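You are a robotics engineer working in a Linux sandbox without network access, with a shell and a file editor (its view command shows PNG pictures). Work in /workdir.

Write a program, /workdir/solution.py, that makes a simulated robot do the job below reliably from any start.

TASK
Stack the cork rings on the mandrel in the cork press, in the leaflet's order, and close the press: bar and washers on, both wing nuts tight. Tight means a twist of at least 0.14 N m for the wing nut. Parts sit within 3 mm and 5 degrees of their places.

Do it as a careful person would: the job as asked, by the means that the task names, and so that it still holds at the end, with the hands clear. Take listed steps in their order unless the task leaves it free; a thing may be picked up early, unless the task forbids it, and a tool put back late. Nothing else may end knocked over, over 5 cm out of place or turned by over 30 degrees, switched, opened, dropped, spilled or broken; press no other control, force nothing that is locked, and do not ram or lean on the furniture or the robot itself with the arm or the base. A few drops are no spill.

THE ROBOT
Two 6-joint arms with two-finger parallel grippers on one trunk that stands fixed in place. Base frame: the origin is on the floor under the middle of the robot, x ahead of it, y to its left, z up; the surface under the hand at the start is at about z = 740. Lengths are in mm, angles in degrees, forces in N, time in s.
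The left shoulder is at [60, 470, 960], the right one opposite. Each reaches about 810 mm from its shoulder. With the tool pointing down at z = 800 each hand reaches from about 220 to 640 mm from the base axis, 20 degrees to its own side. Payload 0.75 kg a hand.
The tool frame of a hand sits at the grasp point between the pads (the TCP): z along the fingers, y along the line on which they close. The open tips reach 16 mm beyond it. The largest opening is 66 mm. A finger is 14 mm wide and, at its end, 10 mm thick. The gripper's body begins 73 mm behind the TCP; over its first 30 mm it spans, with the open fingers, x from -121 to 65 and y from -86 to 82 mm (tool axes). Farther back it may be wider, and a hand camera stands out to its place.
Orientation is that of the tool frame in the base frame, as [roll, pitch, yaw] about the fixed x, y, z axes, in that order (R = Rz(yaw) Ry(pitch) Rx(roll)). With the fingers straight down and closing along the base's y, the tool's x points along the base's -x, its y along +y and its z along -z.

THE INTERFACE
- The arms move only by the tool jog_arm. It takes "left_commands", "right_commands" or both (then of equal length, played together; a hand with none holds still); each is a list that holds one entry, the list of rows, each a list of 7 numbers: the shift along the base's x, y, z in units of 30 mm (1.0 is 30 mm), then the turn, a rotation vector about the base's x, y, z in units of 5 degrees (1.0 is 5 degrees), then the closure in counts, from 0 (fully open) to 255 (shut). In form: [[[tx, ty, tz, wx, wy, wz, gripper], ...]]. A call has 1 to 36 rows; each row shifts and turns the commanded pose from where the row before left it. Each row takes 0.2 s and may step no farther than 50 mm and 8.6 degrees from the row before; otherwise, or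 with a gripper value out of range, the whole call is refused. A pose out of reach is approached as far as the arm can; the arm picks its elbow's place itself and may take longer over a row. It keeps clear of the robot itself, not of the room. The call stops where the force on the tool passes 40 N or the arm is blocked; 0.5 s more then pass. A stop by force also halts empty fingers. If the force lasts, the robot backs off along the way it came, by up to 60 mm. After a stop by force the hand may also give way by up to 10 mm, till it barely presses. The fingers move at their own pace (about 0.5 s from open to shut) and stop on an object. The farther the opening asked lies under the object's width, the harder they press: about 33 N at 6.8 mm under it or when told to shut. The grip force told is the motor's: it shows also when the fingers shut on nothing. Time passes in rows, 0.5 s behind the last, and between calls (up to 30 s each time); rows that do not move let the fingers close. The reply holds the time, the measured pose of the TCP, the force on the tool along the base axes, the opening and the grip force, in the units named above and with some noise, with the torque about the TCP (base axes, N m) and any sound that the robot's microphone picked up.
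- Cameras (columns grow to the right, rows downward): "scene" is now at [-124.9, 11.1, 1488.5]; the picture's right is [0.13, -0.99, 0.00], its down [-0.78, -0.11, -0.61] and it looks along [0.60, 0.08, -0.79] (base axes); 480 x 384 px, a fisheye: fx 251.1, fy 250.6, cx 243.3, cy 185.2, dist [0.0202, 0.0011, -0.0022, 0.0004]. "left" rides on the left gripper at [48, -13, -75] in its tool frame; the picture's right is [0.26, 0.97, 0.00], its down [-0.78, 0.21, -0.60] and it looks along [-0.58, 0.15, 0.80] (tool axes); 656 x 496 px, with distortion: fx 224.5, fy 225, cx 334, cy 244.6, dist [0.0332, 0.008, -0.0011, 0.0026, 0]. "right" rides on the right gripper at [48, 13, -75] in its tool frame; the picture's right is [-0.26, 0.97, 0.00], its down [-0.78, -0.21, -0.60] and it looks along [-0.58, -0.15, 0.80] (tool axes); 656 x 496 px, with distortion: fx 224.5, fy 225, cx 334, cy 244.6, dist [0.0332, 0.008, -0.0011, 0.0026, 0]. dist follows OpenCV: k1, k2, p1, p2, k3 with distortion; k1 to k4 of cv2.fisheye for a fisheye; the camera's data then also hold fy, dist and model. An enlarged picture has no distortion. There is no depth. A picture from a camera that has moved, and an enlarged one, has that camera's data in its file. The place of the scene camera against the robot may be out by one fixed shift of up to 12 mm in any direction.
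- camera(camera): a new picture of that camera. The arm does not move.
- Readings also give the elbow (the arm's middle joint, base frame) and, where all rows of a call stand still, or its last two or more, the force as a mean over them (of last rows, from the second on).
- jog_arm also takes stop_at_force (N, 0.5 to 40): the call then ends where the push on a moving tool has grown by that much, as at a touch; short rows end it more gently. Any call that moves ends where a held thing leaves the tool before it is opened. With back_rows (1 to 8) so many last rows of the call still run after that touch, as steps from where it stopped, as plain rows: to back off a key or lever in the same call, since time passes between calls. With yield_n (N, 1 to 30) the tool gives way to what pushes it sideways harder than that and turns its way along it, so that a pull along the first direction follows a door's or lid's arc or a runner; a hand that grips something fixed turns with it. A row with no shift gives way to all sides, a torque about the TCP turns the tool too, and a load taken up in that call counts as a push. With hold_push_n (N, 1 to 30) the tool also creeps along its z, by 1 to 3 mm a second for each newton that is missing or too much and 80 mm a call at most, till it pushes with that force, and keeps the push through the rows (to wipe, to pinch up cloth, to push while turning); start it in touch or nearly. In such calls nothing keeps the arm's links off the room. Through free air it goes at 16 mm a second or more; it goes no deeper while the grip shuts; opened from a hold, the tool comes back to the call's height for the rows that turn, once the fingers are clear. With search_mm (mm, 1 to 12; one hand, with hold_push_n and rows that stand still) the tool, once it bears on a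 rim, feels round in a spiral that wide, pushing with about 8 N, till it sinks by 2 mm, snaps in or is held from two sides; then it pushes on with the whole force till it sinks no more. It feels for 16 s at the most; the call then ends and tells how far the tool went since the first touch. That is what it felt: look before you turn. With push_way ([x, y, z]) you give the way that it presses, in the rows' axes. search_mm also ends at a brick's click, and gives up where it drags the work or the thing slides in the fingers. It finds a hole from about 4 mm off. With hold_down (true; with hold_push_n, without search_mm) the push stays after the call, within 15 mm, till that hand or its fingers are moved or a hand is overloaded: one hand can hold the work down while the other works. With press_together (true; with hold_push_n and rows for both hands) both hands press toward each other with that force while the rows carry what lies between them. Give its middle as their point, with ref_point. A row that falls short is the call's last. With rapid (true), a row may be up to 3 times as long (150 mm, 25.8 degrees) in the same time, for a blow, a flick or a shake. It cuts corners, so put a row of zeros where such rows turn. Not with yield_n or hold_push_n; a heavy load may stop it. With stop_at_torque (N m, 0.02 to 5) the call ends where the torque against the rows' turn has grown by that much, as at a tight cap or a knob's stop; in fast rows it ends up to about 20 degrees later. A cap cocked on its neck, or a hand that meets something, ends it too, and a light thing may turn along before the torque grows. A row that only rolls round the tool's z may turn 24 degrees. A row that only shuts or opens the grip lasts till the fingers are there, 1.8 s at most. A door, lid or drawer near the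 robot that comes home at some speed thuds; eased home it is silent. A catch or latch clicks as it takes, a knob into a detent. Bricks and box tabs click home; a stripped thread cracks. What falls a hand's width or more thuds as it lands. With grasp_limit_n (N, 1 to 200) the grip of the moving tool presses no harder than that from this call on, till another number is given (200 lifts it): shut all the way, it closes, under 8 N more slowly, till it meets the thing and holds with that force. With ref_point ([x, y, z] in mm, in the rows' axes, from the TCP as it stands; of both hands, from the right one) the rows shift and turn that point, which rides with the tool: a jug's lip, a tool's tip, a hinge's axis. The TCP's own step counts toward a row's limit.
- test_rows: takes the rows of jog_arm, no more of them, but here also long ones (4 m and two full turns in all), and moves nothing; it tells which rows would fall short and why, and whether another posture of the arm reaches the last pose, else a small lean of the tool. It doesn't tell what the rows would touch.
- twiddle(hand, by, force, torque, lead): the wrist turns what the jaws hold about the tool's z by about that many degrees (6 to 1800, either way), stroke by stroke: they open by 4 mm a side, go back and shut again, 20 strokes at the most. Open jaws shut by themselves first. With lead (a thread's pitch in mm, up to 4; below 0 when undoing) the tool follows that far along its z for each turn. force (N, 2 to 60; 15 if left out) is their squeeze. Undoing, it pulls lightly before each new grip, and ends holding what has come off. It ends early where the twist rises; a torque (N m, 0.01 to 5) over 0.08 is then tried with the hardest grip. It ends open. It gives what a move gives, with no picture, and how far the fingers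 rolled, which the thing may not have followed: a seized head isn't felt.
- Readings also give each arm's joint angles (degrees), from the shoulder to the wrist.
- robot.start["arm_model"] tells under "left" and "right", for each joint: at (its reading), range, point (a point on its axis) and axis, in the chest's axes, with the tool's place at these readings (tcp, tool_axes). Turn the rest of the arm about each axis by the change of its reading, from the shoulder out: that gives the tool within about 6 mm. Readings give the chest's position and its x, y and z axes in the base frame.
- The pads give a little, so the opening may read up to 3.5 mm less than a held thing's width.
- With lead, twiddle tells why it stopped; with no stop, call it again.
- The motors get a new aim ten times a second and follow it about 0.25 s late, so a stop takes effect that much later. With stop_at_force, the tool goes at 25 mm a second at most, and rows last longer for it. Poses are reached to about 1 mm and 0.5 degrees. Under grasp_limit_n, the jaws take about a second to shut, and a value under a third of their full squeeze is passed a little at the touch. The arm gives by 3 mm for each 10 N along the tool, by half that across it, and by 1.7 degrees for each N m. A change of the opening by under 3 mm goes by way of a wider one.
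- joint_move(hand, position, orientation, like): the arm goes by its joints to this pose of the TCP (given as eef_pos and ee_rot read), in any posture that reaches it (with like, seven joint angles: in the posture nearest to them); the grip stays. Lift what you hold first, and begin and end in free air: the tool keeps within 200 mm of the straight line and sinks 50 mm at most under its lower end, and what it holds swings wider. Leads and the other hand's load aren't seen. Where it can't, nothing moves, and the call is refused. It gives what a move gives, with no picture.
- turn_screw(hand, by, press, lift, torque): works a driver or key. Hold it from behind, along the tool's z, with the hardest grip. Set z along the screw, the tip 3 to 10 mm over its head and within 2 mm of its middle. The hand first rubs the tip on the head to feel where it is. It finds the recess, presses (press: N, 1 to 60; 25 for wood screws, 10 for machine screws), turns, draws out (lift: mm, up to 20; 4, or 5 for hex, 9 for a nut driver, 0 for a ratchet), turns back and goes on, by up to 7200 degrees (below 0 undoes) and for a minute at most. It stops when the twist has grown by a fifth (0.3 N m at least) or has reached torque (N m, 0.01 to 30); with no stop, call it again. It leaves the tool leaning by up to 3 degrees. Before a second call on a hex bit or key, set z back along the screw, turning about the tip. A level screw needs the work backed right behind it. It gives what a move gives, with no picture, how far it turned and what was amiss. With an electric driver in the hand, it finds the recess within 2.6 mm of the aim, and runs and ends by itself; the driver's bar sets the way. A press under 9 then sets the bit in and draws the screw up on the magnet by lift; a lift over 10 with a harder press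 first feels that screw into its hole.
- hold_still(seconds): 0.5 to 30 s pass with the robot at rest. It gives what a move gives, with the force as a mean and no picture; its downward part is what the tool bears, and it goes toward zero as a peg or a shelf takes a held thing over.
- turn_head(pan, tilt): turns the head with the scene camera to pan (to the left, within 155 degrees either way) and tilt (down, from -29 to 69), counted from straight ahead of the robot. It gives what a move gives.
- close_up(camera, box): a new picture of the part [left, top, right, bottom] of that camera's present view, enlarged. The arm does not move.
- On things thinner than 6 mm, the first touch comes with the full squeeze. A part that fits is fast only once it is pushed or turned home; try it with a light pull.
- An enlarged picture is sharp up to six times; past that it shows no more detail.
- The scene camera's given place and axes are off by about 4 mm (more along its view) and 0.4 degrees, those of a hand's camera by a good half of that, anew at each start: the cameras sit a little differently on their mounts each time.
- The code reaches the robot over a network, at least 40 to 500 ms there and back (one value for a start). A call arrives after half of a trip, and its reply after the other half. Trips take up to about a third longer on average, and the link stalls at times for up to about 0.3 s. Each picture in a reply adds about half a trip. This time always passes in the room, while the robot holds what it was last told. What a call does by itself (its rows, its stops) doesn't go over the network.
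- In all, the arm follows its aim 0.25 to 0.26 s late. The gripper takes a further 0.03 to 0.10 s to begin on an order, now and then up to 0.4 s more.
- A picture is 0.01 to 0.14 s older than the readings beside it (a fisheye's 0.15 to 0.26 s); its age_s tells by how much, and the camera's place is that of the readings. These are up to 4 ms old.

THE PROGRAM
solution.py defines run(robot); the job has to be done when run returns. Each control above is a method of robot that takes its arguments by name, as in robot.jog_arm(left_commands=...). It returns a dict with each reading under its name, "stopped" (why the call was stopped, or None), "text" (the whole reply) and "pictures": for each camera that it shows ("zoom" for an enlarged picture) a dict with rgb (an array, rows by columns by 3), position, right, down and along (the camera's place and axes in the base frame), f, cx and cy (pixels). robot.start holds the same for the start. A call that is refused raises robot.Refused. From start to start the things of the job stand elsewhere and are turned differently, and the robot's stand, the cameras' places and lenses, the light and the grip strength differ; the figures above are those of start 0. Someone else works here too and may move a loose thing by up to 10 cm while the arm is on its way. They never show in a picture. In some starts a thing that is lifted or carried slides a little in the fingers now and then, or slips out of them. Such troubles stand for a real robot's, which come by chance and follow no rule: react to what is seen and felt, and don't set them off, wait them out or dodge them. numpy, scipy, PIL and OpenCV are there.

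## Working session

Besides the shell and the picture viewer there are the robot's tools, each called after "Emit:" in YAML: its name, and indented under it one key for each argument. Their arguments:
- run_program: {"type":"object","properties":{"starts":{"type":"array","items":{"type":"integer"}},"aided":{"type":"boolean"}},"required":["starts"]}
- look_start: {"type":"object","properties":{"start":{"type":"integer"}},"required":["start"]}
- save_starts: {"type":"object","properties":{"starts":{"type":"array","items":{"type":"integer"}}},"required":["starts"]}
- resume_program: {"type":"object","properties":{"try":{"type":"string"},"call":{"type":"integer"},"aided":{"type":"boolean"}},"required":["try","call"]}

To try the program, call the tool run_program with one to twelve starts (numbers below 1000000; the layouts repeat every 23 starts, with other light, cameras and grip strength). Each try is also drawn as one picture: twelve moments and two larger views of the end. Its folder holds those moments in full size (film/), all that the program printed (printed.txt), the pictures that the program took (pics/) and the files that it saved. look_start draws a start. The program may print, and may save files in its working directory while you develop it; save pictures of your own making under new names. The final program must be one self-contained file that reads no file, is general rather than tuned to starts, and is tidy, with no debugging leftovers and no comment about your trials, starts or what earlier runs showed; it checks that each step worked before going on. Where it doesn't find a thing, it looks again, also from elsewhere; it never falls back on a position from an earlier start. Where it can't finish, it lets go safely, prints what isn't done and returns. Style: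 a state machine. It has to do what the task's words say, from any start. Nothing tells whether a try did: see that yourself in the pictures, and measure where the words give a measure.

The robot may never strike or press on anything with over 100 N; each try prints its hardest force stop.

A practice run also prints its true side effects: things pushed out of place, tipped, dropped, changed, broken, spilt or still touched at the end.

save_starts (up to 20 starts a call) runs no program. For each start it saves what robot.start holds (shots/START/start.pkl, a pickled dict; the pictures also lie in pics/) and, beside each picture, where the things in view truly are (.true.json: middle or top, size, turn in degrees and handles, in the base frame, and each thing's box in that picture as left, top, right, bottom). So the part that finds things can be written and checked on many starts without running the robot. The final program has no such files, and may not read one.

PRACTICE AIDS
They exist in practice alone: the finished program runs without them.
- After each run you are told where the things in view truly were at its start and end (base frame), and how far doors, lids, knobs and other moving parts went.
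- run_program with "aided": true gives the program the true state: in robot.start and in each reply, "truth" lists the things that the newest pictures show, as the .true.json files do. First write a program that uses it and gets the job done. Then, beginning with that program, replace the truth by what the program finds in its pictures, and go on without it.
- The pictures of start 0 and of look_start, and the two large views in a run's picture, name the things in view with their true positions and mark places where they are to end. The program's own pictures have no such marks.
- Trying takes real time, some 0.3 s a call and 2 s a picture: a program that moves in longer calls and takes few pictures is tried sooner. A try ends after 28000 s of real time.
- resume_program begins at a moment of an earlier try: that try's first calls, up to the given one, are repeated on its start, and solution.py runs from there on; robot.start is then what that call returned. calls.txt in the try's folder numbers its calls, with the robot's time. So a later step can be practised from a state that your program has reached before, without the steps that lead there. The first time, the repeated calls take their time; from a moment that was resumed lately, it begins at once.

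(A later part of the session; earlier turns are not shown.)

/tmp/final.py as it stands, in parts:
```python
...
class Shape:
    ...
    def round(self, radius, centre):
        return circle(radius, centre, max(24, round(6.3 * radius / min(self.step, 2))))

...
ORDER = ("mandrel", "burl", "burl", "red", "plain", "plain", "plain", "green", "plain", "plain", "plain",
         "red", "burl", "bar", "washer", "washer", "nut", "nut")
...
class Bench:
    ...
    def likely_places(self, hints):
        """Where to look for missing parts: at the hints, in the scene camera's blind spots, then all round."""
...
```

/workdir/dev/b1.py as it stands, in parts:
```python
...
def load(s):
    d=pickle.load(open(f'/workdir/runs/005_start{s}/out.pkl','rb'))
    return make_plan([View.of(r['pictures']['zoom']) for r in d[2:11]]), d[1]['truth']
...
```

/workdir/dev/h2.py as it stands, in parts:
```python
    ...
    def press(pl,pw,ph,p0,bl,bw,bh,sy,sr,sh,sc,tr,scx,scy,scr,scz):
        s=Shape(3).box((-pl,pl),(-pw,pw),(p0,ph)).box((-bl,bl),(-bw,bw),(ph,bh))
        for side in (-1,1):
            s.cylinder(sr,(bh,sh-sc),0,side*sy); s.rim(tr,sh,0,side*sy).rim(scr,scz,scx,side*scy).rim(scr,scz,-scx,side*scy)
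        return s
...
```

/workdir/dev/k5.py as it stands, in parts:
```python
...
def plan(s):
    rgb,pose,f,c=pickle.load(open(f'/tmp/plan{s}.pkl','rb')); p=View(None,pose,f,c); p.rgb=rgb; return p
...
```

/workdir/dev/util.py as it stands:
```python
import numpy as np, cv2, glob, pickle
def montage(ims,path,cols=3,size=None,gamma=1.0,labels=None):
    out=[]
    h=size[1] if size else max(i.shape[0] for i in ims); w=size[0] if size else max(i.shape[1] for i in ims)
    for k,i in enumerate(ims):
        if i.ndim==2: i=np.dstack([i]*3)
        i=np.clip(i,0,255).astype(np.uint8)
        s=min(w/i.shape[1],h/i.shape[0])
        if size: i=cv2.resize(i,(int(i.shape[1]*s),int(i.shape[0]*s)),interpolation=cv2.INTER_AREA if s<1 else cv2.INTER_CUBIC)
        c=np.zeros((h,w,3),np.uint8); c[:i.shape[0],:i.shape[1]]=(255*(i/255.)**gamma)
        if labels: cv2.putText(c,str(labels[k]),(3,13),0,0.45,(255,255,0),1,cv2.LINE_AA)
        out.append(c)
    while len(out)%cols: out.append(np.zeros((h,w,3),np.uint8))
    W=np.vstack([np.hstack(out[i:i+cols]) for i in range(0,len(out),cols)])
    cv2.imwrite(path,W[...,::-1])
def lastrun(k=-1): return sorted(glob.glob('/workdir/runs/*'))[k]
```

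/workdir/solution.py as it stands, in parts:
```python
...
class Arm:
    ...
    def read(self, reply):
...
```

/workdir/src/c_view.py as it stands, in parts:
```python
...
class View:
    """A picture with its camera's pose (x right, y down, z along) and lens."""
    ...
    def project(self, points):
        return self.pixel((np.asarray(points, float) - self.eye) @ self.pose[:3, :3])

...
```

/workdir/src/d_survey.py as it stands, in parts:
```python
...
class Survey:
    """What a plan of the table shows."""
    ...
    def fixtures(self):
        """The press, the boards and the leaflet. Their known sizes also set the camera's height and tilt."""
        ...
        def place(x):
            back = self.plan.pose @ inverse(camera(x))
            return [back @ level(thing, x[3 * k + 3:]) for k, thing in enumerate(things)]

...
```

Emit:
run_program:
  starts: [200,201,202,203,204,205,206,207,208,209,210,211]
  aided: true

```text
start 200: the program ran to its end; ended at 10 s after 13 calls; force stops 0; side effects: none; picture: runs/043_start200/film.png
truly, at the start (base frame, mm): burl cork ring middle [295.0, 317.0, 746.0], turned -100.0 degrees; burl cork ring middle [485.0, 139.0, 759.0], turned 92.0 degrees; plain cork ring middle [408.0, 223.0, 758.0], turned 156.0 degrees; plain cork ring middle [581.0, -108.0, 746.0], turned 14.0 degrees; plain cork ring middle [286.0, 190.0, 746.0], turned 145.0 degrees; trim cork ring middle [466.0, 429.0, 743.0], turned 89.0 degrees; plain cork ring middle [520.0, 50.0, 746.0], turned 19.0 degrees; plain cork ring middle [293.0, -69.0, 746.0], turned 39.0 degrees; plain cork ring middle [313.0, 82.0, 746.0], turned -19.0 degrees; trim cork ring middle [453.0, 79.0, 746.0], turned 16.0 degrees;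 burl cork ring middle [346.0, 447.0, 746.0], turned -31.0 degrees; steel mandrel middle [491.0, -370.0, 836.0], turned 90.0 degrees; press bar middle [385.0, -197.0, 756.0], turned -30.0 degrees; wide washer middle [499.0, -13.0, 741.0], turned -21.0 degrees; wide washer middle [296.0, -5.0, 741.0], turned -13.0 degrees; wing nut middle [496.0, -174.0, 746.0], turned -162.0 degrees
truly, at the end (base frame, mm): burl cork ring middle [295.0, 317.0, 746.0], turned -100.0 degrees; burl cork ring middle [485.0, 139.0, 759.0], turned 92.0 degrees; plain cork ring middle [408.0, 223.0, 758.0], turned 156.0 degrees; plain cork ring middle [286.0, 190.0, 746.0], turned 145.0 degrees; trim cork ring middle [466.0, 429.0, 743.0], turned 89.0 degrees; plain cork ring middle [520.0, 50.0, 746.0], turned 19.0 degrees; plain cork ring middle [293.0, -69.0, 746.0], turned 39.0 degrees; plain cork ring middle [313.0, 82.0, 746.0], turned -19.0 degrees; trim cork ring middle [453.0, 79.0, 746.0], turned 16.0 degrees; burl cork ring middle [346.0, 447.0, 746.0], turned -31.0 degrees; steel mandrel middle [491.0, -370.0, 836.0], turned 90.0 degrees; press bar middle [385.0, -197.0, 756.0], turned -30.0 degrees; wide washer middle [499.0, -13.0, 741.0], turned -21.0 degrees; wide washer middle [296.0, -5.0, 741.0], turned -13.0 degrees; wing nut middle [496.0, -174.0, 746.0], turned -162.0 degrees; wing nut middle [571.0, -319.0, 749.0], turned 64.0 degrees
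missing []

start 201: the program ran to its end; ended at 14 s after 13 calls; force stops 0; side effects: none; picture: runs/043_start201/film.png
truly, at the start (base frame, mm): burl cork ring middle [608.0, 196.0, 746.0], turned 52.0 degrees; burl cork ring middle [321.0, 335.0, 746.0], turned -144.0 degrees; trim cork ring middle [578.0, 363.0, 749.0], turned -82.0 degrees; plain cork ring middle [472.0, 219.0, 750.0], turned 172.0 degrees; plain cork ring middle [339.0, 405.0, 746.0], turned 18.0 degrees; plain cork ring middle [383.0, 217.0, 746.0], turned 121.0 degrees; trim cork ring middle [393.0, 549.0, 743.0], turned 6.0 degrees; plain cork ring middle [649.0, 424.0, 746.0], turned 29.0 degrees; plain cork ring middle [347.0, 67.0, 746.0], turned 94.0 degrees; plain cork ring middle [614.0, 557.0, 746.0], turned -8.0 degrees; trim cork ring middle [481.0, 579.0, 743.0], turned 117.0 degrees; burl cork ring middle [486.0, 502.0, 754.0], turned -97.0 degrees; steel mandrel middle [531.0, -186.0, 836.0], turned 85.0 degrees; press bar middle [317.0, -61.0, 747.0], turned -97.0 degrees; wide washer middle [393.0, -95.0, 749.0], turned 63.0 degrees; wide washer middle [358.0, -288.0, 741.0], turned -70.0 degrees
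truly, at the end (base frame, mm): burl cork ring middle [608.0, 196.0, 746.0], turned 52.0 degrees; burl cork ring middle [321.0, 335.0, 746.0], turned -144.0 degrees; trim cork ring middle [578.0, 363.0, 749.0], turned -82.0 degrees; plain cork ring middle [472.0, 219.0, 750.0], turned 172.0 degrees; plain cork ring middle [339.0, 405.0, 746.0], turned 18.0 degrees; plain cork ring middle [383.0, 217.0, 746.0], turned 121.0 degrees; trim cork ring middle [393.0, 549.0, 743.0], turned 6.0 degrees; plain cork ring middle [649.0, 424.0, 746.0], turned 29.0 degrees; plain cork ring middle [347.0, 67.0, 746.0], turned 94.0 degrees; plain cork ring middle [614.0, 557.0, 746.0], turned -8.0 degrees; trim cork ring middle [481.0, 579.0, 743.0], turned 117.0 degrees; burl cork ring middle [486.0, 502.0, 754.0], turned -97.0 degrees; steel mandrel middle [531.0, -186.0, 836.0], turned 85.0 degrees; press bar middle [317.0, -61.0, 747.0], turned -97.0 degrees; wide washer middle [393.0, -95.0, 749.0], turned 63.0 degrees; wide washer middle [358.0, -288.0, 741.0], turned -70.0 degrees
missing []

start 202: the program ran to its end; ended at 13 s after 13 calls; force stops 0; side effects: none; picture: runs/043_start202/film.png
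truly, at the start (base frame, mm): burl cork ring middle [350.0, 428.0, 746.0], turned 170.0 degrees; burl cork ring middle [376.0, 65.0, 746.0], turned 167.0 degrees; trim cork ring middle [323.0, 374.0, 743.0], turned 52.0 degrees; plain cork ring middle [603.0, 136.0, 746.0], turned 46.0 degrees; plain cork ring middle [704.0, 401.0, 746.0], turned 13.0 degrees; plain cork ring middle [336.0, 272.0, 746.0], turned 169.0 degrees; trim cork ring middle [399.0, 338.0, 751.0], turned -158.0 degrees; plain cork ring middle [441.0, 475.0, 746.0], turned -23.0 degrees; plain cork ring middle [325.0, 164.0, 746.0], turned -160.0 degrees; plain cork ring middle [591.0, 57.0, 746.0], turned -25.0 degrees; trim cork ring middle [560.0, 249.0, 756.0], turned -32.0 degrees; burl cork ring middle [497.0, -97.0, 749.0], turned 158.0 degrees; steel mandrel middle [495.0, -311.0, 836.0], turned 96.0 degrees; press bar middle [342.0, -88.0, 751.0], turned -67.0 degrees; wide washer middle [329.0, -145.0, 746.0], turned 102.0 degrees; wide washer middle [615.0, -356.0, 741.0], turned 89.0 degrees
truly, at the end (base frame, mm): burl cork ring middle [350.0, 428.0, 746.0], turned 170.0 degrees; burl cork ring middle [376.0, 65.0, 746.0], turned 167.0 degrees; trim cork ring middle [323.0, 374.0, 743.0], turned 52.0 degrees; plain cork ring middle [603.0, 136.0, 746.0], turned 46.0 degrees; plain cork ring middle [704.0, 401.0, 746.0], turned 13.0 degrees; plain cork ring middle [336.0, 272.0, 746.0], turned 169.0 degrees; trim cork ring middle [399.0, 338.0, 751.0], turned -158.0 degrees; plain cork ring middle [441.0, 475.0, 746.0], turned -23.0 degrees; plain cork ring middle [325.0, 164.0, 746.0], turned -160.0 degrees; plain cork ring middle [591.0, 57.0, 746.0], turned -25.0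 degrees; trim cork ring middle [560.0, 249.0, 756.0], turned -32.0 degrees; burl cork ring middle [497.0, -97.0, 749.0], turned 158.0 degrees; steel mandrel middle [495.0, -311.0, 836.0], turned 96.0 degrees; press bar middle [342.0, -88.0, 751.0], turned -67.0 degrees; wide washer middle [329.0, -145.0, 746.0], turned 102.0 degrees; wide washer middle [615.0, -356.0, 741.0], turned 89.0 degrees
missing []

start 203: the program ran to its end; ended at 12 s after 13 calls; force stops 0; side effects: none; picture: runs/043_start203/film.png
truly, at the start (base frame, mm): burl cork ring middle [321.0, 280.0, 746.0], turned -89.0 degrees; burl cork ring middle [681.0, 188.0, 746.0], turned 56.0 degrees; trim cork ring middle [425.0, -43.0, 746.0], turned 83.0 degrees; plain cork ring middle [315.0, 202.0, 746.0], turned -157.0 degrees; plain cork ring middle [621.0, -95.0, 746.0], turned 74.0 degrees; plain cork ring middle [430.0, 387.0, 746.0], turned -93.0 degrees; trim cork ring middle [532.0, 292.0, 756.0], turned 146.0 degrees; plain cork ring middle [612.0, -33.0, 746.0], turned -136.0 degrees; plain cork ring middle [565.0, 126.0, 754.0], turned 81.0 degrees; plain cork ring middle [309.0, -39.0, 746.0], turned 169.0 degrees; trim cork ring middle [552.0, 21.0, 743.0], turned 90.0 degrees; burl cork ring middle [453.0, 97.0, 758.0], turned -35.0 degrees; steel mandrel middle [541.0, -420.0, 836.0], turned 90.0 degrees; press bar middle [593.0, -227.0, 747.0], turned -90.0 degrees; wide washer middle [546.0, -69.0, 741.0], turned -7.0 degrees; wide washer middle [345.0, -131.0, 741.0], turned -56.0 degrees
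truly, at the end (base frame, mm): burl cork ring middle [321.0, 280.0, 746.0], turned -89.0 degrees; burl cork ring middle [681.0, 188.0, 746.0], turned 56.0 degrees; trim cork ring middle [425.0, -43.0, 746.0], turned 83.0 degrees; plain cork ring middle [315.0, 202.0, 746.0], turned -157.0 degrees; plain cork ring middle [430.0, 387.0, 746.0], turned -93.0 degrees; plain cork ring middle [612.0, -33.0, 746.0], turned -136.0 degrees; plain cork ring middle [565.0, 126.0, 754.0], turned 81.0 degrees; plain cork ring middle [309.0, -39.0, 746.0], turned 169.0 degrees; trim cork ring middle [552.0, 21.0, 743.0], turned 90.0 degrees; burl cork ring middle [453.0, 97.0, 758.0], turned -35.0 degrees; steel mandrel middle [541.0, -420.0, 836.0], turned 90.0 degrees; press bar middle [593.0, -227.0, 747.0], turned -90.0 degrees; wide washer middle [345.0, -131.0, 741.0], turned -56.0 degrees; wing nut middle [621.0, -365.0, 749.0], turned -72.0 degrees; wing nut middle [338.0, -409.0, 749.0], turned -30.0 degrees; hardware board middle [475.0, -350.0, 758.0], turned -90.0 degrees
missing []

start 204: the program ran to its end; ended at 12 s after 13 calls; force stops 0; side effects: none; picture: runs/043_start204/film.png
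truly, at the start (base frame, mm): burl cork ring middle [495.0, 374.0, 746.0], turned -88.0 degrees; burl cork ring middle [579.0, -69.0, 746.0], turned -19.0 degrees; trim cork ring middle [425.0, -72.0, 745.0], turned -5.0 degrees; plain cork ring middle [325.0, 74.0, 746.0], turned -69.0 degrees; plain cork ring middle [347.0, -83.0, 746.0], turned 33.0 degrees; plain cork ring middle [642.0, 188.0, 746.0], turned 146.0 degrees; trim cork ring middle [525.0, 205.0, 754.0], turned 159.0 degrees; plain cork ring middle [472.0, 181.0, 758.0], turned -102.0 degrees; plain cork ring middle [371.0, 275.0, 752.0], turned 99.0 degrees; plain cork ring middle [579.0, -143.0, 746.0], turned 103.0 degrees; trim cork ring middle [325.0, 182.0, 743.0], turned 52.0 degrees; burl cork ring middle [478.0, 87.0, 759.0], turned -168.0 degrees; steel mandrel middle [485.0, -431.0, 836.0], turned 84.0 degrees; press bar middle [344.0, -297.0, 759.0], turned -136.0 degrees; wide washer middle [327.0, -18.0, 741.0], turned 153.0 degrees; wide washer middle [375.0, -502.0, 741.0], turned 30.0 degrees
truly, at the end (base frame, mm): burl cork ring middle [495.0, 374.0, 746.0], turned -88.0 degrees; burl cork ring middle [579.0, -69.0, 746.0], turned -19.0 degrees; trim cork ring middle [425.0, -72.0, 745.0], turned -5.0 degrees; plain cork ring middle [325.0, 74.0, 746.0], turned -69.0 degrees; plain cork ring middle [347.0, -83.0, 746.0], turned 33.0 degrees; plain cork ring middle [642.0, 188.0, 746.0], turned 146.0 degrees; trim cork ring middle [525.0, 205.0, 754.0], turned 159.0 degrees; plain cork ring middle [472.0, 181.0, 758.0], turned -102.0 degrees; plain cork ring middle [371.0, 275.0, 752.0], turned 99.0 degrees; plain cork ring middle [579.0, -143.0, 746.0], turned 103.0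 degrees; trim cork ring middle [325.0, 182.0, 743.0], turned 52.0 degrees; burl cork ring middle [478.0, 87.0, 759.0], turned -168.0 degrees; steel mandrel middle [485.0, -431.0, 836.0], turned 84.0 degrees; press bar middle [344.0, -297.0, 759.0], turned -136.0 degrees; wide washer middle [327.0, -18.0, 741.0], turned 153.0 degrees; wide washer middle [375.0, -502.0, 741.0], turned 30.0 degrees
missing []

start 205: the program ran to its end; ended at 10 s after 13 calls; force stops 0; side effects: none; picture: runs/043_start205/film.png
truly, at the start (base frame, mm): burl cork ring middle [603.0, 203.0, 746.0], turned -119.0 degrees; burl cork ring middle [657.0, 271.0, 746.0], turned -151.0 degrees; trim cork ring middle [329.0, 247.0, 743.0], turned -169.0 degrees; plain cork ring middle [582.0, -60.0, 746.0], turned -10.0 degrees; plain cork ring middle [341.0, 12.0, 746.0], turned 51.0 degrees; plain cork ring middle [622.0, 40.0, 746.0], turned -140.0 degrees; trim cork ring middle [575.0, 395.0, 743.0], turned 168.0 degrees; plain cork ring middle [462.0, 85.0, 758.0], turned -7.0 degrees; plain cork ring middle [341.0, 366.0, 746.0], turned 27.0 degrees; plain cork ring middle [479.0, 364.0, 746.0], turned 63.0 degrees; trim cork ring middle [329.0, 139.0, 743.0], turned -31.0 degrees; burl cork ring middle [429.0, 142.0, 754.0], turned 157.0 degrees; steel mandrel middle [534.0, -386.0, 836.0], turned 92.0 degrees; press bar middle [355.0, -310.0, 757.0], turned 20.0 degrees; wide washer middle [474.0, -435.0, 741.0], turned 124.0 degrees; wide washer middle [631.0, -159.0, 741.0], turned -130.0 degrees
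truly, at the end (base frame, mm): burl cork ring middle [603.0, 203.0, 746.0], turned -119.0 degrees; burl cork ring middle [657.0, 271.0, 746.0], turned -151.0 degrees; trim cork ring middle [329.0, 247.0, 743.0], turned -169.0 degrees; plain cork ring middle [582.0, -60.0, 746.0], turned -10.0 degrees; plain cork ring middle [341.0, 12.0, 746.0], turned 51.0 degrees; plain cork ring middle [622.0, 40.0, 746.0], turned -140.0 degrees; trim cork ring middle [575.0, 395.0, 743.0], turned 168.0 degrees; plain cork ring middle [462.0, 85.0, 758.0], turned -7.0 degrees; plain cork ring middle [341.0, 366.0, 746.0], turned 27.0 degrees; plain cork ring middle [479.0, 364.0, 746.0], turned 63.0 degrees; trim cork ring middle [329.0, 139.0, 743.0], turned -31.0 degrees; burl cork ring middle [429.0, 142.0, 754.0], turned 157.0 degrees; steel mandrel middle [534.0, -386.0, 836.0], turned 92.0 degrees; press bar middle [355.0, -310.0, 757.0], turned 20.0 degrees; wide washer middle [474.0, -435.0, 741.0], turned 124.0 degrees; wing nut middle [407.0, -220.0, 757.0], turned 92.0 degrees
missing ['washer']

start 206: the program ran to its end; ended at 10 s after 13 calls; force stops 0; side effects: none; picture: runs/043_start206/film.png
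truly, at the start (base frame, mm): burl cork ring middle [521.0, 471.0, 746.0], turned 81.0 degrees; burl cork ring middle [605.0, -75.0, 746.0], turned -52.0 degrees; trim cork ring middle [384.0, 172.0, 743.0], turned -77.0 degrees; plain cork ring middle [685.0, 346.0, 746.0], turned -45.0 degrees; plain cork ring middle [400.0, 72.0, 746.0], turned -98.0 degrees; plain cork ring middle [376.0, 240.0, 746.0], turned 43.0 degrees; trim cork ring middle [576.0, 138.0, 755.0], turned 167.0 degrees; plain cork ring middle [559.0, 244.0, 754.0], turned 39.0 degrees; plain cork ring middle [439.0, 17.0, 746.0], turned -140.0 degrees; plain cork ring middle [380.0, -103.0, 746.0], turned -46.0 degrees; burl cork ring middle [495.0, 163.0, 754.0], turned 102.0 degrees; steel mandrel middle [591.0, -370.0, 836.0], turned 90.0 degrees; press bar middle [677.0, -300.0, 747.0], turned -111.0 degrees; wide washer middle [417.0, -157.0, 741.0], turned 157.0 degrees; wing nut middle [379.0, -421.0, 749.0], turned -44.0 degrees; wing nut middle [508.0, -167.0, 749.0], turned -7.0 degrees
truly, at the end (base frame, mm): burl cork ring middle [521.0, 471.0, 746.0], turned 81.0 degrees; burl cork ring middle [605.0, -75.0, 746.0], turned -52.0 degrees; trim cork ring middle [384.0, 172.0, 743.0], turned -77.0 degrees; plain cork ring middle [685.0, 346.0, 746.0], turned -45.0 degrees; plain cork ring middle [400.0, 72.0, 746.0], turned -98.0 degrees; plain cork ring middle [376.0, 240.0, 746.0], turned 43.0 degrees; trim cork ring middle [576.0, 138.0, 755.0], turned 167.0 degrees; plain cork ring middle [559.0, 244.0, 754.0], turned 39.0 degrees; plain cork ring middle [439.0, 17.0, 746.0], turned -140.0 degrees; plain cork ring middle [380.0, -103.0, 746.0], turned -46.0 degrees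; burl cork ring middle [495.0, 163.0, 754.0], turned 102.0 degrees; steel mandrel middle [591.0, -370.0, 836.0], turned 90.0 degrees; press bar middle [677.0, -300.0, 747.0], turned -111.0 degrees; wide washer middle [448.0, -441.0, 741.0], turned -169.0 degrees; wide washer middle [417.0, -157.0, 741.0], turned 157.0 degrees; wing nut middle [379.0, -421.0, 749.0], turned -44.0 degrees
missing []

start 207: the program ran to its end; ended at 11 s after 13 calls; force stops 0; side effects: none; picture: runs/043_start207/film.png
truly, at the start (base frame, mm): burl cork ring middle [622.0, 222.0, 746.0], turned -25.0 degrees; burl cork ring middle [436.0, 211.0, 754.0], turned -26.0 degrees; trim cork ring middle [620.0, 23.0, 743.0], turned 71.0 degrees; plain cork ring middle [480.0, 349.0, 754.0], turned -119.0 degrees; plain cork ring middle [328.0, 322.0, 746.0], turned 160.0 degrees; plain cork ring middle [387.0, 113.0, 746.0], turned 162.0 degrees; trim cork ring middle [307.0, 109.0, 743.0], turned 124.0 degrees; plain cork ring middle [523.0, 285.0, 754.0], turned 92.0 degrees; plain cork ring middle [370.0, 253.0, 753.0], turned 113.0 degrees; plain cork ring middle [596.0, -93.0, 746.0], turned 133.0 degrees; trim cork ring middle [706.0, 246.0, 743.0], turned 91.0 degrees; steel mandrel middle [499.0, -281.0, 836.0], turned 86.0 degrees; press bar middle [319.0, -30.0, 747.0], turned 57.0 degrees; wide washer middle [475.0, -148.0, 756.0], turned -42.0 degrees; wide washer middle [593.0, -204.0, 741.0], turned -34.0 degrees; wing nut middle [405.0, 38.0, 749.0], turned -112.0 degrees
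truly, at the end (base frame, mm): burl cork ring middle [622.0, 222.0, 746.0], turned -25.0 degrees; burl cork ring middle [436.0, 211.0, 754.0], turned -26.0 degrees; plain cork ring middle [480.0, 349.0, 754.0], turned -119.0 degrees; plain cork ring middle [328.0, 322.0, 746.0], turned 160.0 degrees; plain cork ring middle [387.0, 113.0, 746.0], turned 162.0 degrees; trim cork ring middle [307.0, 109.0, 743.0], turned 124.0 degrees; plain cork ring middle [523.0, 285.0, 754.0], turned 92.0 degrees; plain cork ring middle [370.0, 253.0, 753.0], turned 113.0 degrees; plain cork ring middle [596.0, -93.0, 746.0], turned 133.0 degrees; trim cork ring middle [706.0, 246.0, 743.0], turned 91.0 degrees; burl cork ring middle [513.0, 499.0, 746.0], turned 70.0 degrees; steel mandrel middle [499.0, -281.0, 836.0], turned 86.0 degrees; press bar middle [319.0, -30.0, 747.0], turned 57.0 degrees; wide washer middle [475.0, -148.0, 756.0], turned -42.0 degrees; wing nut middle [405.0, 38.0, 749.0], turned -112.0 degrees
missing []

start 208: the program ran to its end; ended at 13 s after 13 calls; force stops 0; side effects: none; picture: runs/043_start208/film.png
truly, at the start (base frame, mm): burl cork ring middle [591.0, 445.0, 746.0], turned -141.0 degrees; burl cork ring middle [327.0, 75.0, 746.0], turned 105.0 degrees; trim cork ring middle [318.0, 133.0, 743.0], turned -108.0 degrees; plain cork ring middle [270.0, 236.0, 746.0], turned -123.0 degrees; plain cork ring middle [461.0, 520.0, 746.0], turned 109.0 degrees; plain cork ring middle [340.0, 275.0, 757.0], turned -125.0 degrees; trim cork ring middle [514.0, 100.0, 743.0], turned 40.0 degrees; plain cork ring middle [424.0, 126.0, 750.0], turned -13.0 degrees; plain cork ring middle [552.0, 176.0, 746.0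], turned 104.0 degrees; plain cork ring middle [319.0, 469.0, 746.0], turned -150.0 degrees; trim cork ring middle [569.0, 304.0, 743.0], turned -55.0 degrees; burl cork ring middle [474.0, 390.0, 758.0], turned 86.0 degrees; steel mandrel middle [460.0, -324.0, 836.0], turned 97.0 degrees; press bar middle [504.0, -145.0, 752.0], turned 47.0 degrees; wide washer middle [385.0, -373.0, 746.0], turned -90.0 degrees; wide washer middle [333.0, -96.0, 741.0], turned 90.0 degrees
truly, at the end (base frame, mm): burl cork ring middle [591.0, 445.0, 746.0], turned -141.0 degrees; burl cork ring middle [327.0, 75.0, 746.0], turned 105.0 degrees; trim cork ring middle [318.0, 133.0, 743.0], turned -108.0 degrees; plain cork ring middle [270.0, 236.0, 746.0], turned -123.0 degrees; plain cork ring middle [461.0, 520.0, 746.0], turned 109.0 degrees; plain cork ring middle [340.0, 275.0, 757.0], turned -125.0 degrees; trim cork ring middle [514.0, 100.0, 743.0], turned 40.0 degrees; plain cork ring middle [424.0, 126.0, 750.0], turned -13.0 degrees; plain cork ring middle [552.0, 176.0, 746.0], turned 104.0 degrees; plain cork ring middle [319.0, 469.0, 746.0], turned -150.0 degrees; trim cork ring middle [569.0, 304.0, 743.0], turned -55.0 degrees; burl cork ring middle [474.0, 390.0, 758.0], turned 86.0 degrees; steel mandrel middle [460.0, -324.0, 836.0], turned 97.0 degrees; press bar middle [504.0, -145.0, 752.0], turned 47.0 degrees; wide washer middle [385.0, -373.0, 746.0], turned -90.0 degrees; wide washer middle [333.0, -96.0, 741.0], turned 90.0 degrees
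missing []

start 209: the program ran to its end; ended at 10 s after 13 calls; force stops 0; side effects: none; picture: runs/043_start209/film.png
truly, at the start (base frame, mm): burl cork ring middle [477.0, 408.0, 754.0], turned -107.0 degrees; burl cork ring middle [463.0, 485.0, 746.0], turned 22.0 degrees; trim cork ring middle [625.0, 294.0, 743.0], turned -129.0 degrees; plain cork ring middle [356.0, 138.0, 746.0], turned -16.0 degrees; plain cork ring middle [339.0, 55.0, 746.0], turned 179.0 degrees; plain cork ring middle [402.0, 242.0, 758.0], turned 161.0 degrees; trim cork ring middle [621.0, 140.0, 743.0], turned 16.0 degrees; plain cork ring middle [367.0, 305.0, 751.0], turned -4.0 degrees; plain cork ring middle [411.0, -68.0, 746.0], turned 48.0 degrees; plain cork ring middle [576.0, 70.0, 746.0], turned -133.0 degrees; trim cork ring middle [488.0, 135.0, 746.0], turned -29.0 degrees; burl cork ring middle [448.0, 182.0, 754.0], turned 168.0 degrees; steel mandrel middle [537.0, -306.0, 836.0], turned 91.0 degrees; press bar middle [420.0, -238.0, 760.0], turned -110.0 degrees; wide washer middle [607.0, -257.0, 741.0], turned 155.0 degrees; wide washer middle [401.0, 27.0, 741.0], turned 37.0 degrees
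truly, at the end (base frame, mm): burl cork ring middle [477.0, 408.0, 754.0], turned -107.0 degrees; burl cork ring middle [463.0, 485.0, 746.0], turned 22.0 degrees; trim cork ring middle [625.0, 294.0, 743.0], turned -129.0 degrees; plain cork ring middle [356.0, 138.0, 746.0], turned -16.0 degrees; plain cork ring middle [339.0, 55.0, 746.0], turned 179.0 degrees; plain cork ring middle [402.0, 242.0, 758.0], turned 161.0 degrees; trim cork ring middle [621.0, 140.0, 743.0], turned 16.0 degrees; plain cork ring middle [367.0, 305.0, 751.0], turned -4.0 degrees; plain cork ring middle [411.0, -68.0, 746.0], turned 48.0 degrees; plain cork ring middle [576.0, 70.0, 746.0], turned -133.0 degrees; trim cork ring middle [488.0, 135.0, 746.0], turned -29.0 degrees; burl cork ring middle [448.0, 182.0, 754.0], turned 168.0 degrees; steel mandrel middle [537.0, -306.0, 836.0], turned 91.0 degrees; press bar middle [420.0, -238.0, 760.0], turned -110.0 degrees; wide washer middle [401.0, 27.0, 741.0], turned 37.0 degrees; wing nut middle [328.0, -17.0, 749.0], turned 71.0 degrees
missing []

start 210: the program ran to its end; ended at 10 s after 13 calls; force stops 0; side effects: none; picture: runs/043_start210/film.png
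truly, at the start (base frame, mm): burl cork ring middle [270.0, 284.0, 746.0], turned 37.0 degrees; burl cork ring middle [327.0, 403.0, 746.0], turned 67.0 degrees; trim cork ring middle [394.0, 183.0, 751.0], turned 144.0 degrees; plain cork ring middle [460.0, 155.0, 754.0], turned 91.0 degrees; plain cork ring middle [550.0, 66.0, 746.0], turned -17.0 degrees; plain cork ring middle [327.0, 41.0, 746.0], turned -174.0 degrees; trim cork ring middle [533.0, 127.0, 748.0], turned -138.0 degrees; plain cork ring middle [623.0, 373.0, 746.0], turned -112.0 degrees; plain cork ring middle [269.0, 60.0, 746.0], turned -109.0 degrees; plain cork ring middle [594.0, 247.0, 746.0], turned 85.0 degrees; trim cork ring middle [472.0, 42.0, 746.0], turned -105.0 degrees; burl cork ring middle [274.0, 220.0, 746.0], turned 112.0 degrees; steel mandrel middle [512.0, -360.0, 836.0], turned 93.0 degrees; press bar middle [523.0, -463.0, 747.0], turned -28.0 degrees; wide washer middle [288.0, -60.0, 741.0], turned 60.0 degrees; wide washer middle [423.0, -417.0, 741.0], turned 20.0 degrees
truly, at the end (base frame, mm): burl cork ring middle [270.0, 284.0, 746.0], turned 37.0 degrees; burl cork ring middle [327.0, 403.0, 746.0], turned 67.0 degrees; trim cork ring middle [394.0, 183.0, 751.0], turned 144.0 degrees; plain cork ring middle [460.0, 155.0, 754.0], turned 91.0 degrees; plain cork ring middle [550.0, 66.0, 746.0], turned -17.0 degrees; plain cork ring middle [327.0, 41.0, 746.0], turned -174.0 degrees; trim cork ring middle [533.0, 127.0, 748.0], turned -138.0 degrees; plain cork ring middle [623.0, 373.0, 746.0], turned -112.0 degrees; plain cork ring middle [269.0, 60.0, 746.0], turned -109.0 degrees; plain cork ring middle [594.0, 247.0, 746.0], turned 85.0 degrees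; trim cork ring middle [472.0, 42.0, 746.0], turned -105.0 degrees; burl cork ring middle [274.0, 220.0, 746.0], turned 112.0 degrees; steel mandrel middle [512.0, -360.0, 836.0], turned 93.0 degrees; press bar middle [523.0, -463.0, 747.0], turned -28.0 degrees; wide washer middle [288.0, -60.0, 741.0], turned 60.0 degrees; wide washer middle [423.0, -417.0, 741.0], turned 20.0 degrees
missing []

start 211: the program ran to its end; ended at 12 s after 13 calls; force stops 0; side effects: none; picture: runs/043_start211/film.png
truly, at the start (base frame, mm): burl cork ring middle [654.0, 352.0, 746.0], turned -68.0 degrees; burl cork ring middle [501.0, 353.0, 754.0], turned 20.0 degrees; trim cork ring middle [419.0, 50.0, 743.0], turned 2.0 degrees; plain cork ring middle [714.0, 290.0, 746.0], turned 90.0 degrees; plain cork ring middle [418.0, -52.0, 746.0], turned -157.0 degrees; plain cork ring middle [620.0, 49.0, 746.0], turned 74.0 degrees; trim cork ring middle [506.0, 97.0, 743.0], turned 128.0 degrees; plain cork ring middle [418.0, 340.0, 751.0], turned -16.0 degrees; plain cork ring middle [511.0, 295.0, 754.0], turned 47.0 degrees; plain cork ring middle [366.0, 229.0, 746.0], turned 160.0 degrees; trim cork ring middle [400.0, 397.0, 743.0], turned -16.0 degrees; burl cork ring middle [545.0, 433.0, 746.0], turned -83.0 degrees; press bar middle [469.0, -485.0, 747.0], turned -56.0 degrees; wide washer middle [540.0, -151.0, 741.0], turned 41.0 degrees; wide washer middle [423.0, 14.0, 741.0], turned -5.0 degrees; wing nut middle [368.0, -230.0, 749.0], turned 164.0 degrees
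truly, at the end (base frame, mm): burl cork ring middle [654.0, 352.0, 746.0], turned -68.0 degrees; burl cork ring middle [501.0, 353.0, 754.0], turned 20.0 degrees; trim cork ring middle [419.0, 50.0, 743.0], turned 2.0 degrees; plain cork ring middle [714.0, 290.0, 746.0], turned 90.0 degrees; plain cork ring middle [418.0, -52.0, 746.0], turned -157.0 degrees; plain cork ring middle [620.0, 49.0, 746.0], turned 74.0 degrees; trim cork ring middle [506.0, 97.0, 743.0], turned 128.0 degrees; plain cork ring middle [418.0, 340.0, 751.0], turned -16.0 degrees; plain cork ring middle [511.0, 295.0, 754.0], turned 47.0 degrees; plain cork ring middle [366.0, 229.0, 746.0], turned 160.0 degrees; trim cork ring middle [400.0, 397.0, 743.0], turned -16.0 degrees; burl cork ring middle [545.0, 433.0, 746.0], turned -83.0 degrees; steel mandrel middle [617.0, -380.0, 836.0], turned 92.0 degrees; press bar middle [469.0, -485.0, 747.0], turned -56.0 degrees; wide washer middle [423.0, 14.0, 741.0], turned -5.0 degrees; wing nut middle [368.0, -230.0, 749.0], turned 164.0 degrees
missing []
```

```bash
cd /workdir; ls runs | tail -13; tail -qn1 runs/043_*/log.txt
```

```text
042_start154
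043_start200
043_start201
043_start202
043_start203
043_start204
043_start205
043_start206
043_start207
043_start208
043_start209
043_start210
043_start211
[13 8s] END real 167.56 cpu 42.4
[13 9s] END real 154.66 cpu 37.97
[13 8s] END real 168.72 cpu 32.25
[13 9s] END real 177.42 cpu 43.09
[13 8s] END real 195.84 cpu 41.27
[13 8s] END real 152.39 cpu 33.7
[13 9s] END real 177.73 cpu 37.46
[13 8s] END real 162.6 cpu 38.2
[13 9s] END real 100.54 cpu 31.49
[13 8s] END real 188.63 cpu 50.5
[13 8s] END real 205.82 cpu 46.46
[13 9s] END real 156.4 cpu 36.87
```

```bash
cd /workdir; cat > dev/c9.py <<'EOF'
import sys, glob, json, pickle, numpy as np, re
K={'burl cork ring':('burl',),'plain cork ring':('plain',),'trim cork ring':('red','green'),'steel mandrel':('mandrel',),'press bar':('bar',),'wide washer':('washer',),'wing nut':('nut',)}
def truth(l):
    T={}
    for f in glob.glob(f'/workdir/shots/{l}/pics/*.true.json'):
        for t in json.load(open(f))['things']:
            if t['name'] in K: T[tuple(t['centre'])]=t['name']
    return T
for d in sorted(glob.glob(f'/workdir/runs/{sys.argv[1]}_start*')):
    s=int(d.split('start')[1]); T=truth(s%23)
    try: F=pickle.load(open(d+'/found.pkl','rb'))
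    except Exception: print(s,'NONE'); continue
    parts=[f for f in F if any(f[0] in v for v in K.values())]
    out=[]; used=set(); errs=[]
    for c,n in T.items():
        m=[(np.linalg.norm(f[1][:2,3]-c[:2]),i) for i,f in enumerate(parts) if f[0] in K[n]]
        if m and min(m)[0]<22: used.add(min(m)[1]); errs.append(parts[min(m)[1]][1][:3,3]-c)
        else: out.append(('MISS',n,c))
    errs=np.array(errs); med=np.median(errs,0)
    extra=[(f[0],*np.round(f[1][:3,3]-med).astype(int).tolist(),round(f[2],2)) for i,f in enumerate(parts) if i not in used]
    print(s,s%23,len(T),len(parts),'fix',[(f[0],round(f[2],2)) for f in F if f not in parts] if 0 else [round(f[2],2) for f in F[:4]],'shift',med.round(),'worst',np.abs(errs-med).max(0).round(1),'low',round(min(f[2] for f in parts),2),out,extra)
EOF
python3 dev/c9.py 043
```

```text
200 16 16 18 fix [0.83, 0.71, 0.72, 1.0] shift [-5.  1.  0.] worst [2.3 3.7 5. ] low 0.61 [] [('plain', 581, -108, 746, 0.73), ('red', 577, 298, 743, 0.61)]
201 17 16 18 fix [0.76, 0.64, 0.71, 1.0] shift [3. 8. 0.] worst [2.9 1.7 4.7] low 0.6 [] [('plain', 613, 558, 746, 0.72), ('red', 479, 579, 744, 0.61)]
202 18 16 18 fix [0.83, 0.74, 0.81, 1.0] shift [4. 4. 0.] worst [1.1 1.2 4.7] low 0.69 [] [('nut', 564, -169, 744, 0.75), ('washer', 615, -357, 741, 0.73)]
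203 19 16 18 fix [0.75, 0.65, 0.77, 1.0] shift [1. 3. 0.] worst [3.4 1.9 1.8] low 0.64 [] [('nut', 340, -410, 745, 0.74), ('nut', 624, -365, 745, 0.64)]
204 20 16 18 fix [0.73, 0.64, 0.67, 1.0] shift [-2. -7.  0.] worst [4.  1.6 1.7] low 0.61 [] [('nut', 597, -255, 744, 0.65), ('nut', 586, -365, 744, 0.64)]
205 21 16 17 fix [0.77, 0.67, 0.69, 1.0] shift [-2. -2.  0.] worst [2.8 1.6 1.2] low 0.53 [('MISS', 'wide washer', (474.0, -435.0, 741.0))] [('nut', 313, -463, 744, 0.75), ('nut', 409, -221, 751, 0.72)]
206 22 16 18 fix [0.72, 0.71, 0.79, 1.0] shift [ 7. -3.  0.] worst [1.1 1.2 4.7] low 0.64 [] [('red', 633, 408, 743, 0.66), ('nut', 507, -167, 745, 0.69)]
207 0 16 18 fix [0.82, 0.74, 0.7, 1.0] shift [ 7. -0.  0.] worst [1.5 0.9 0.9] low 0.62 [] [('nut', 574, -20, 745, 0.7), ('nut', 405, 37, 745, 0.64)]
208 1 16 18 fix [0.79, 0.73, 0.83, 1.0] shift [4. 2. 0.] worst [1.5 1.2 1.7] low 0.56 [] [('nut', 305, -59, 745, 0.73), ('nut', 514, -59, 744, 0.73)]
209 2 16 18 fix [0.77, 0.63, 0.75, 1.0] shift [ 2. -5.  0.] worst [3.6 1.8 1.1] low 0.53 [] [('nut', 327, -16, 744, 0.68), ('nut', 315, -111, 744, 0.66)]
210 3 16 18 fix [0.83, 0.74, 0.8, 1.0] shift [-4. -7.  0.] worst [1.4 0.8 1.9] low 0.52 [] [('nut', 518, -147, 744, 0.66), ('nut', 358, -459, 745, 0.64)]
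211 4 16 18 fix [0.7, 0.67, 0.75, 1.0] shift [ 4. -5.  0.] worst [1.9 1.8 0.9] low 0.6 [] [('nut', 367, -231, 744, 0.79), ('nut', 652, -277, 745, 0.67)]
```

```bash
cd /workdir/dev; export OMP_NUM_THREADS=1 OPENBLAS_NUM_THREADS=1; cat > k9.py <<'EOF'
from lib import *
import sys
d=sys.argv[1]; pt=np.array([*map(float,sys.argv[2:4]),741])
rgb,pose,f,c=pickle.load(open(f'/workdir/runs/{d}/plan.pkl','rb')); p=View(None,pose,f,c); p.rgb=rgb
S=Survey(p); fx=S.fixtures(); parts=S.parts(fx,ORDER)
print([(t.kind,t.place.round(),round(float(t.score),2)) for t in parts if t.kind in('washer','nut')], np.round(S.doubts))
u,v=np.int32(p.project(pt)); im=rgb[max(v-150,0):v+150,max(u-200,0):u+200]
cv2.imwrite('/workdir/pics/a.jpg',cv2.resize(im,None,fx=2,fy=2,interpolation=cv2.INTER_CUBIC)[...,::-1])
b=Bench(S.outline,fx,parts); print(np.round(b.likely_places(S.doubts))[:12])
EOF
python3 k9.py 043_start205 472 -437
```

```text
[('nut', array([ 311., -465.,  744.]), 0.75), ('nut', array([ 407., -222.,  752.]), 0.72), ('washer', array([ 630., -160.,  741.]), 0.53)] [[ 475. -438.  740.]
 [ 310. -466.  742.]
 [ 468.  276.  755.]
 [ 404.  160.  751.]
 [ 530.  105.  751.]
 [ 411. -224.  749.]
 [ 527.  166.  753.]
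 [ 538.  101.  750.]
 [ 470.  280.  751.]
 [ 469. -432.  744.]]
[[ 475. -438.  744.]
 [ 529. -132.  744.]
 [ 529.  -32.  744.]
 [ 563. -409.  744.]
 [ 310. -466.  744.]
 [ 468.  276.  744.]
 [ 404.  160.  744.]
 [ 485. -390.  744.]
 [ 440. -390.  744.]
 [ 485. -345.  744.]
 [ 440. -345.  744.]
 [ 485. -435.  744.]]
```

```bash
cd /workdir; python3 dev/fin.py /workdir/solution.py; wc -l solution.py; sed -n 1,60p solution.py; tail -20 solution.py; grep -n "log(\|shot(\|save(\|record(\|open(\|pickle\|truth" solution.py; cp solution.py dev/final_v1.py
```

```text
unused var higher in grip
unused var part in levels
2795 lines
2794 solution.py
import math
from collections import Counter
from contextlib import suppress
from dataclasses import dataclass, replace
from enum import Enum, auto
from functools import cache, cached_property
from itertools import product
from operator import itemgetter

import cv2
import numpy as np
from scipy.spatial import ConvexHull, KDTree
from scipy.spatial.transform import Rotation

# ---------------------------------------------------------------------------------------------
# Geometry. Lengths are in mm, angles in degrees; a pose is a 4 x 4 matrix.
# ---------------------------------------------------------------------------------------------

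UP = np.array([0.0, 0.0, 1.0])


def unit(v):
    return v / (np.linalg.norm(v, axis=-1, keepdims=True) + 1e-12)


def rot(vector):
    """The rotation matrix of a rotation vector."""
    return cv2.Rodrigues(np.radians(np.asarray(vector, float)))[0]


def rotvec(matrix):
    return Rotation.from_matrix(matrix).as_rotvec(degrees=True)


def rot_y(angle):
    c, s = math.cos(math.radians(angle)), math.sin(math.radians(angle))
    return np.array([[c, 0, s], [0, 1, 0], [-s, 0, c]])


def rot_z(angle):
    c, s = math.cos(math.radians(angle)), math.sin(math.radians(angle))
    return np.array([[c, -s, 0], [s, c, 0], [0, 0, 1]])


def swing(a, b):
    """The smallest rotation that turns direction a into direction b."""
    return rot(unit(np.cross(a, b) + [1e-9, 0, 0]) * angle_between(a, b))


def angle_between(a, b):
    return math.degrees(math.acos(max(-1, min(1, np.dot(a, b) / math.sqrt(np.dot(a, a) * np.dot(b, b))))))


def heading(v):
    return math.degrees(math.atan2(v[1], v[0]))


def wrap(angle, period=360):
    return (angle + period / 2) % period - period / 2

            tries = 10 if arm.load.kind == "mandrel" else 5
            again = self.move.seat.depth and self.misses % tries and self.efforts < PATIENCE
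            return State.HOVER if again else State.LAY
        if self.efforts > PATIENCE:
            return State.FINISH
        return State.SEARCH if slipped and self.resume is State.CHOOSE else self.resume

    def finish(self):
        arm = self.arm
        if arm.holding:
            arm.glide(shifted(arm.pose, (TABLE - arm.pose[2, 3]) * UP), 4, stop_at_force=12)
            self.let_go()
            arm.glide(shifted(arm.pose, 50 * UP))
        if self.bench:
            self.park(arm, *self.arms)
        return State.END


def run(robot):
    Job(robot).run()
417:        tone = cv2.LUT(self.rgb, np.log(np.arange(256, dtype=np.float32) + 25))
673:        self.colour = np.log(self.shrunk(plan.rgb) + np.float32(4))
720:        miss = self.colour - np.minimum(self.ground + np.float32(tint), np.log(np.float32(255)))
```

```bash
cd /workdir; python3 - <<'EOF'
p='src/a_geometry.py'; s=open(p).read()
doc='''"""Stack the cork rings on the mandrel in the cork press, and close the press.

The scene camera finds the press, the boards and the loose parts, and each hand then corrects its
own readings by its pictures of them. Part by part, in the leaflet's order, a hand looks at the
part from close by, takes it, sees how it is held, eases it onto its rod and checks that it sits
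there. Last, the fingers wind both wing nuts down by their wings till the twist shows them tight.
The states are those of Job, at the end of the file.
"""

'''
if not s.startswith('"""'): open(p,'w').write(doc+s)
EOF
python3 dev/fin.py /workdir/solution.py; cp solution.py dev/final_v1.py; head -14 solution.py; grep -n "#" solution.py | grep -iv "^[0-9]*:# ---" | grep -i "run\b\|start\|trial\|tried\|seen in\|earlier\|debug\|TODO"; grep -n "print(" solution.py; sed -n '/^ORDER/,+3p' solution.py; grep -n -B3 "^ORDER" solution.py
```

```text
unused var higher in grip
unused var part in levels
2804 lines
"""Stack the cork rings on the mandrel in the cork press, and close the press.

The scene camera finds the press, the boards and the loose parts, and each hand then corrects its
own readings by its pictures of them. Part by part, in the leaflet's order, a hand looks at the
part from close by, takes it, sees how it is held, eases it onto its rod and checks that it sits
there. Last, the fingers wind both wing nuts down by their wings till the twist shows them tight.
The states are those of Job, at the end of the file.
"""

import math
from collections import Counter
from contextlib import suppress
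from dataclasses import dataclass, replace
from enum import Enum, auto
2346:        print("The press is stacked and closed." if self.done else f"Not done: {self.undone()} ({self.complaint}).")
ORDER = ("mandrel", "burl", "burl", "red", "plain", "plain", "plain", "green", "plain", "plain", "plain",
         "red", "burl", "bar", "washer", "washer", "nut", "nut")
ROD_TOP = BLOCK_TOP - HOLE_DEPTH + HEIGHT["mandrel"]
RELAY_PRICE, DRAG_PRICE = 1.0, 2.0
1846-# What is known of the table and of the things on it, and the moves that this allows.
1847-# ---------------------------------------------------------------------------------------------
1848-
1849:ORDER = ("mandrel", "burl", "burl", "red", "plain", "plain", "plain", "green", "plain", "plain", "plain",
```

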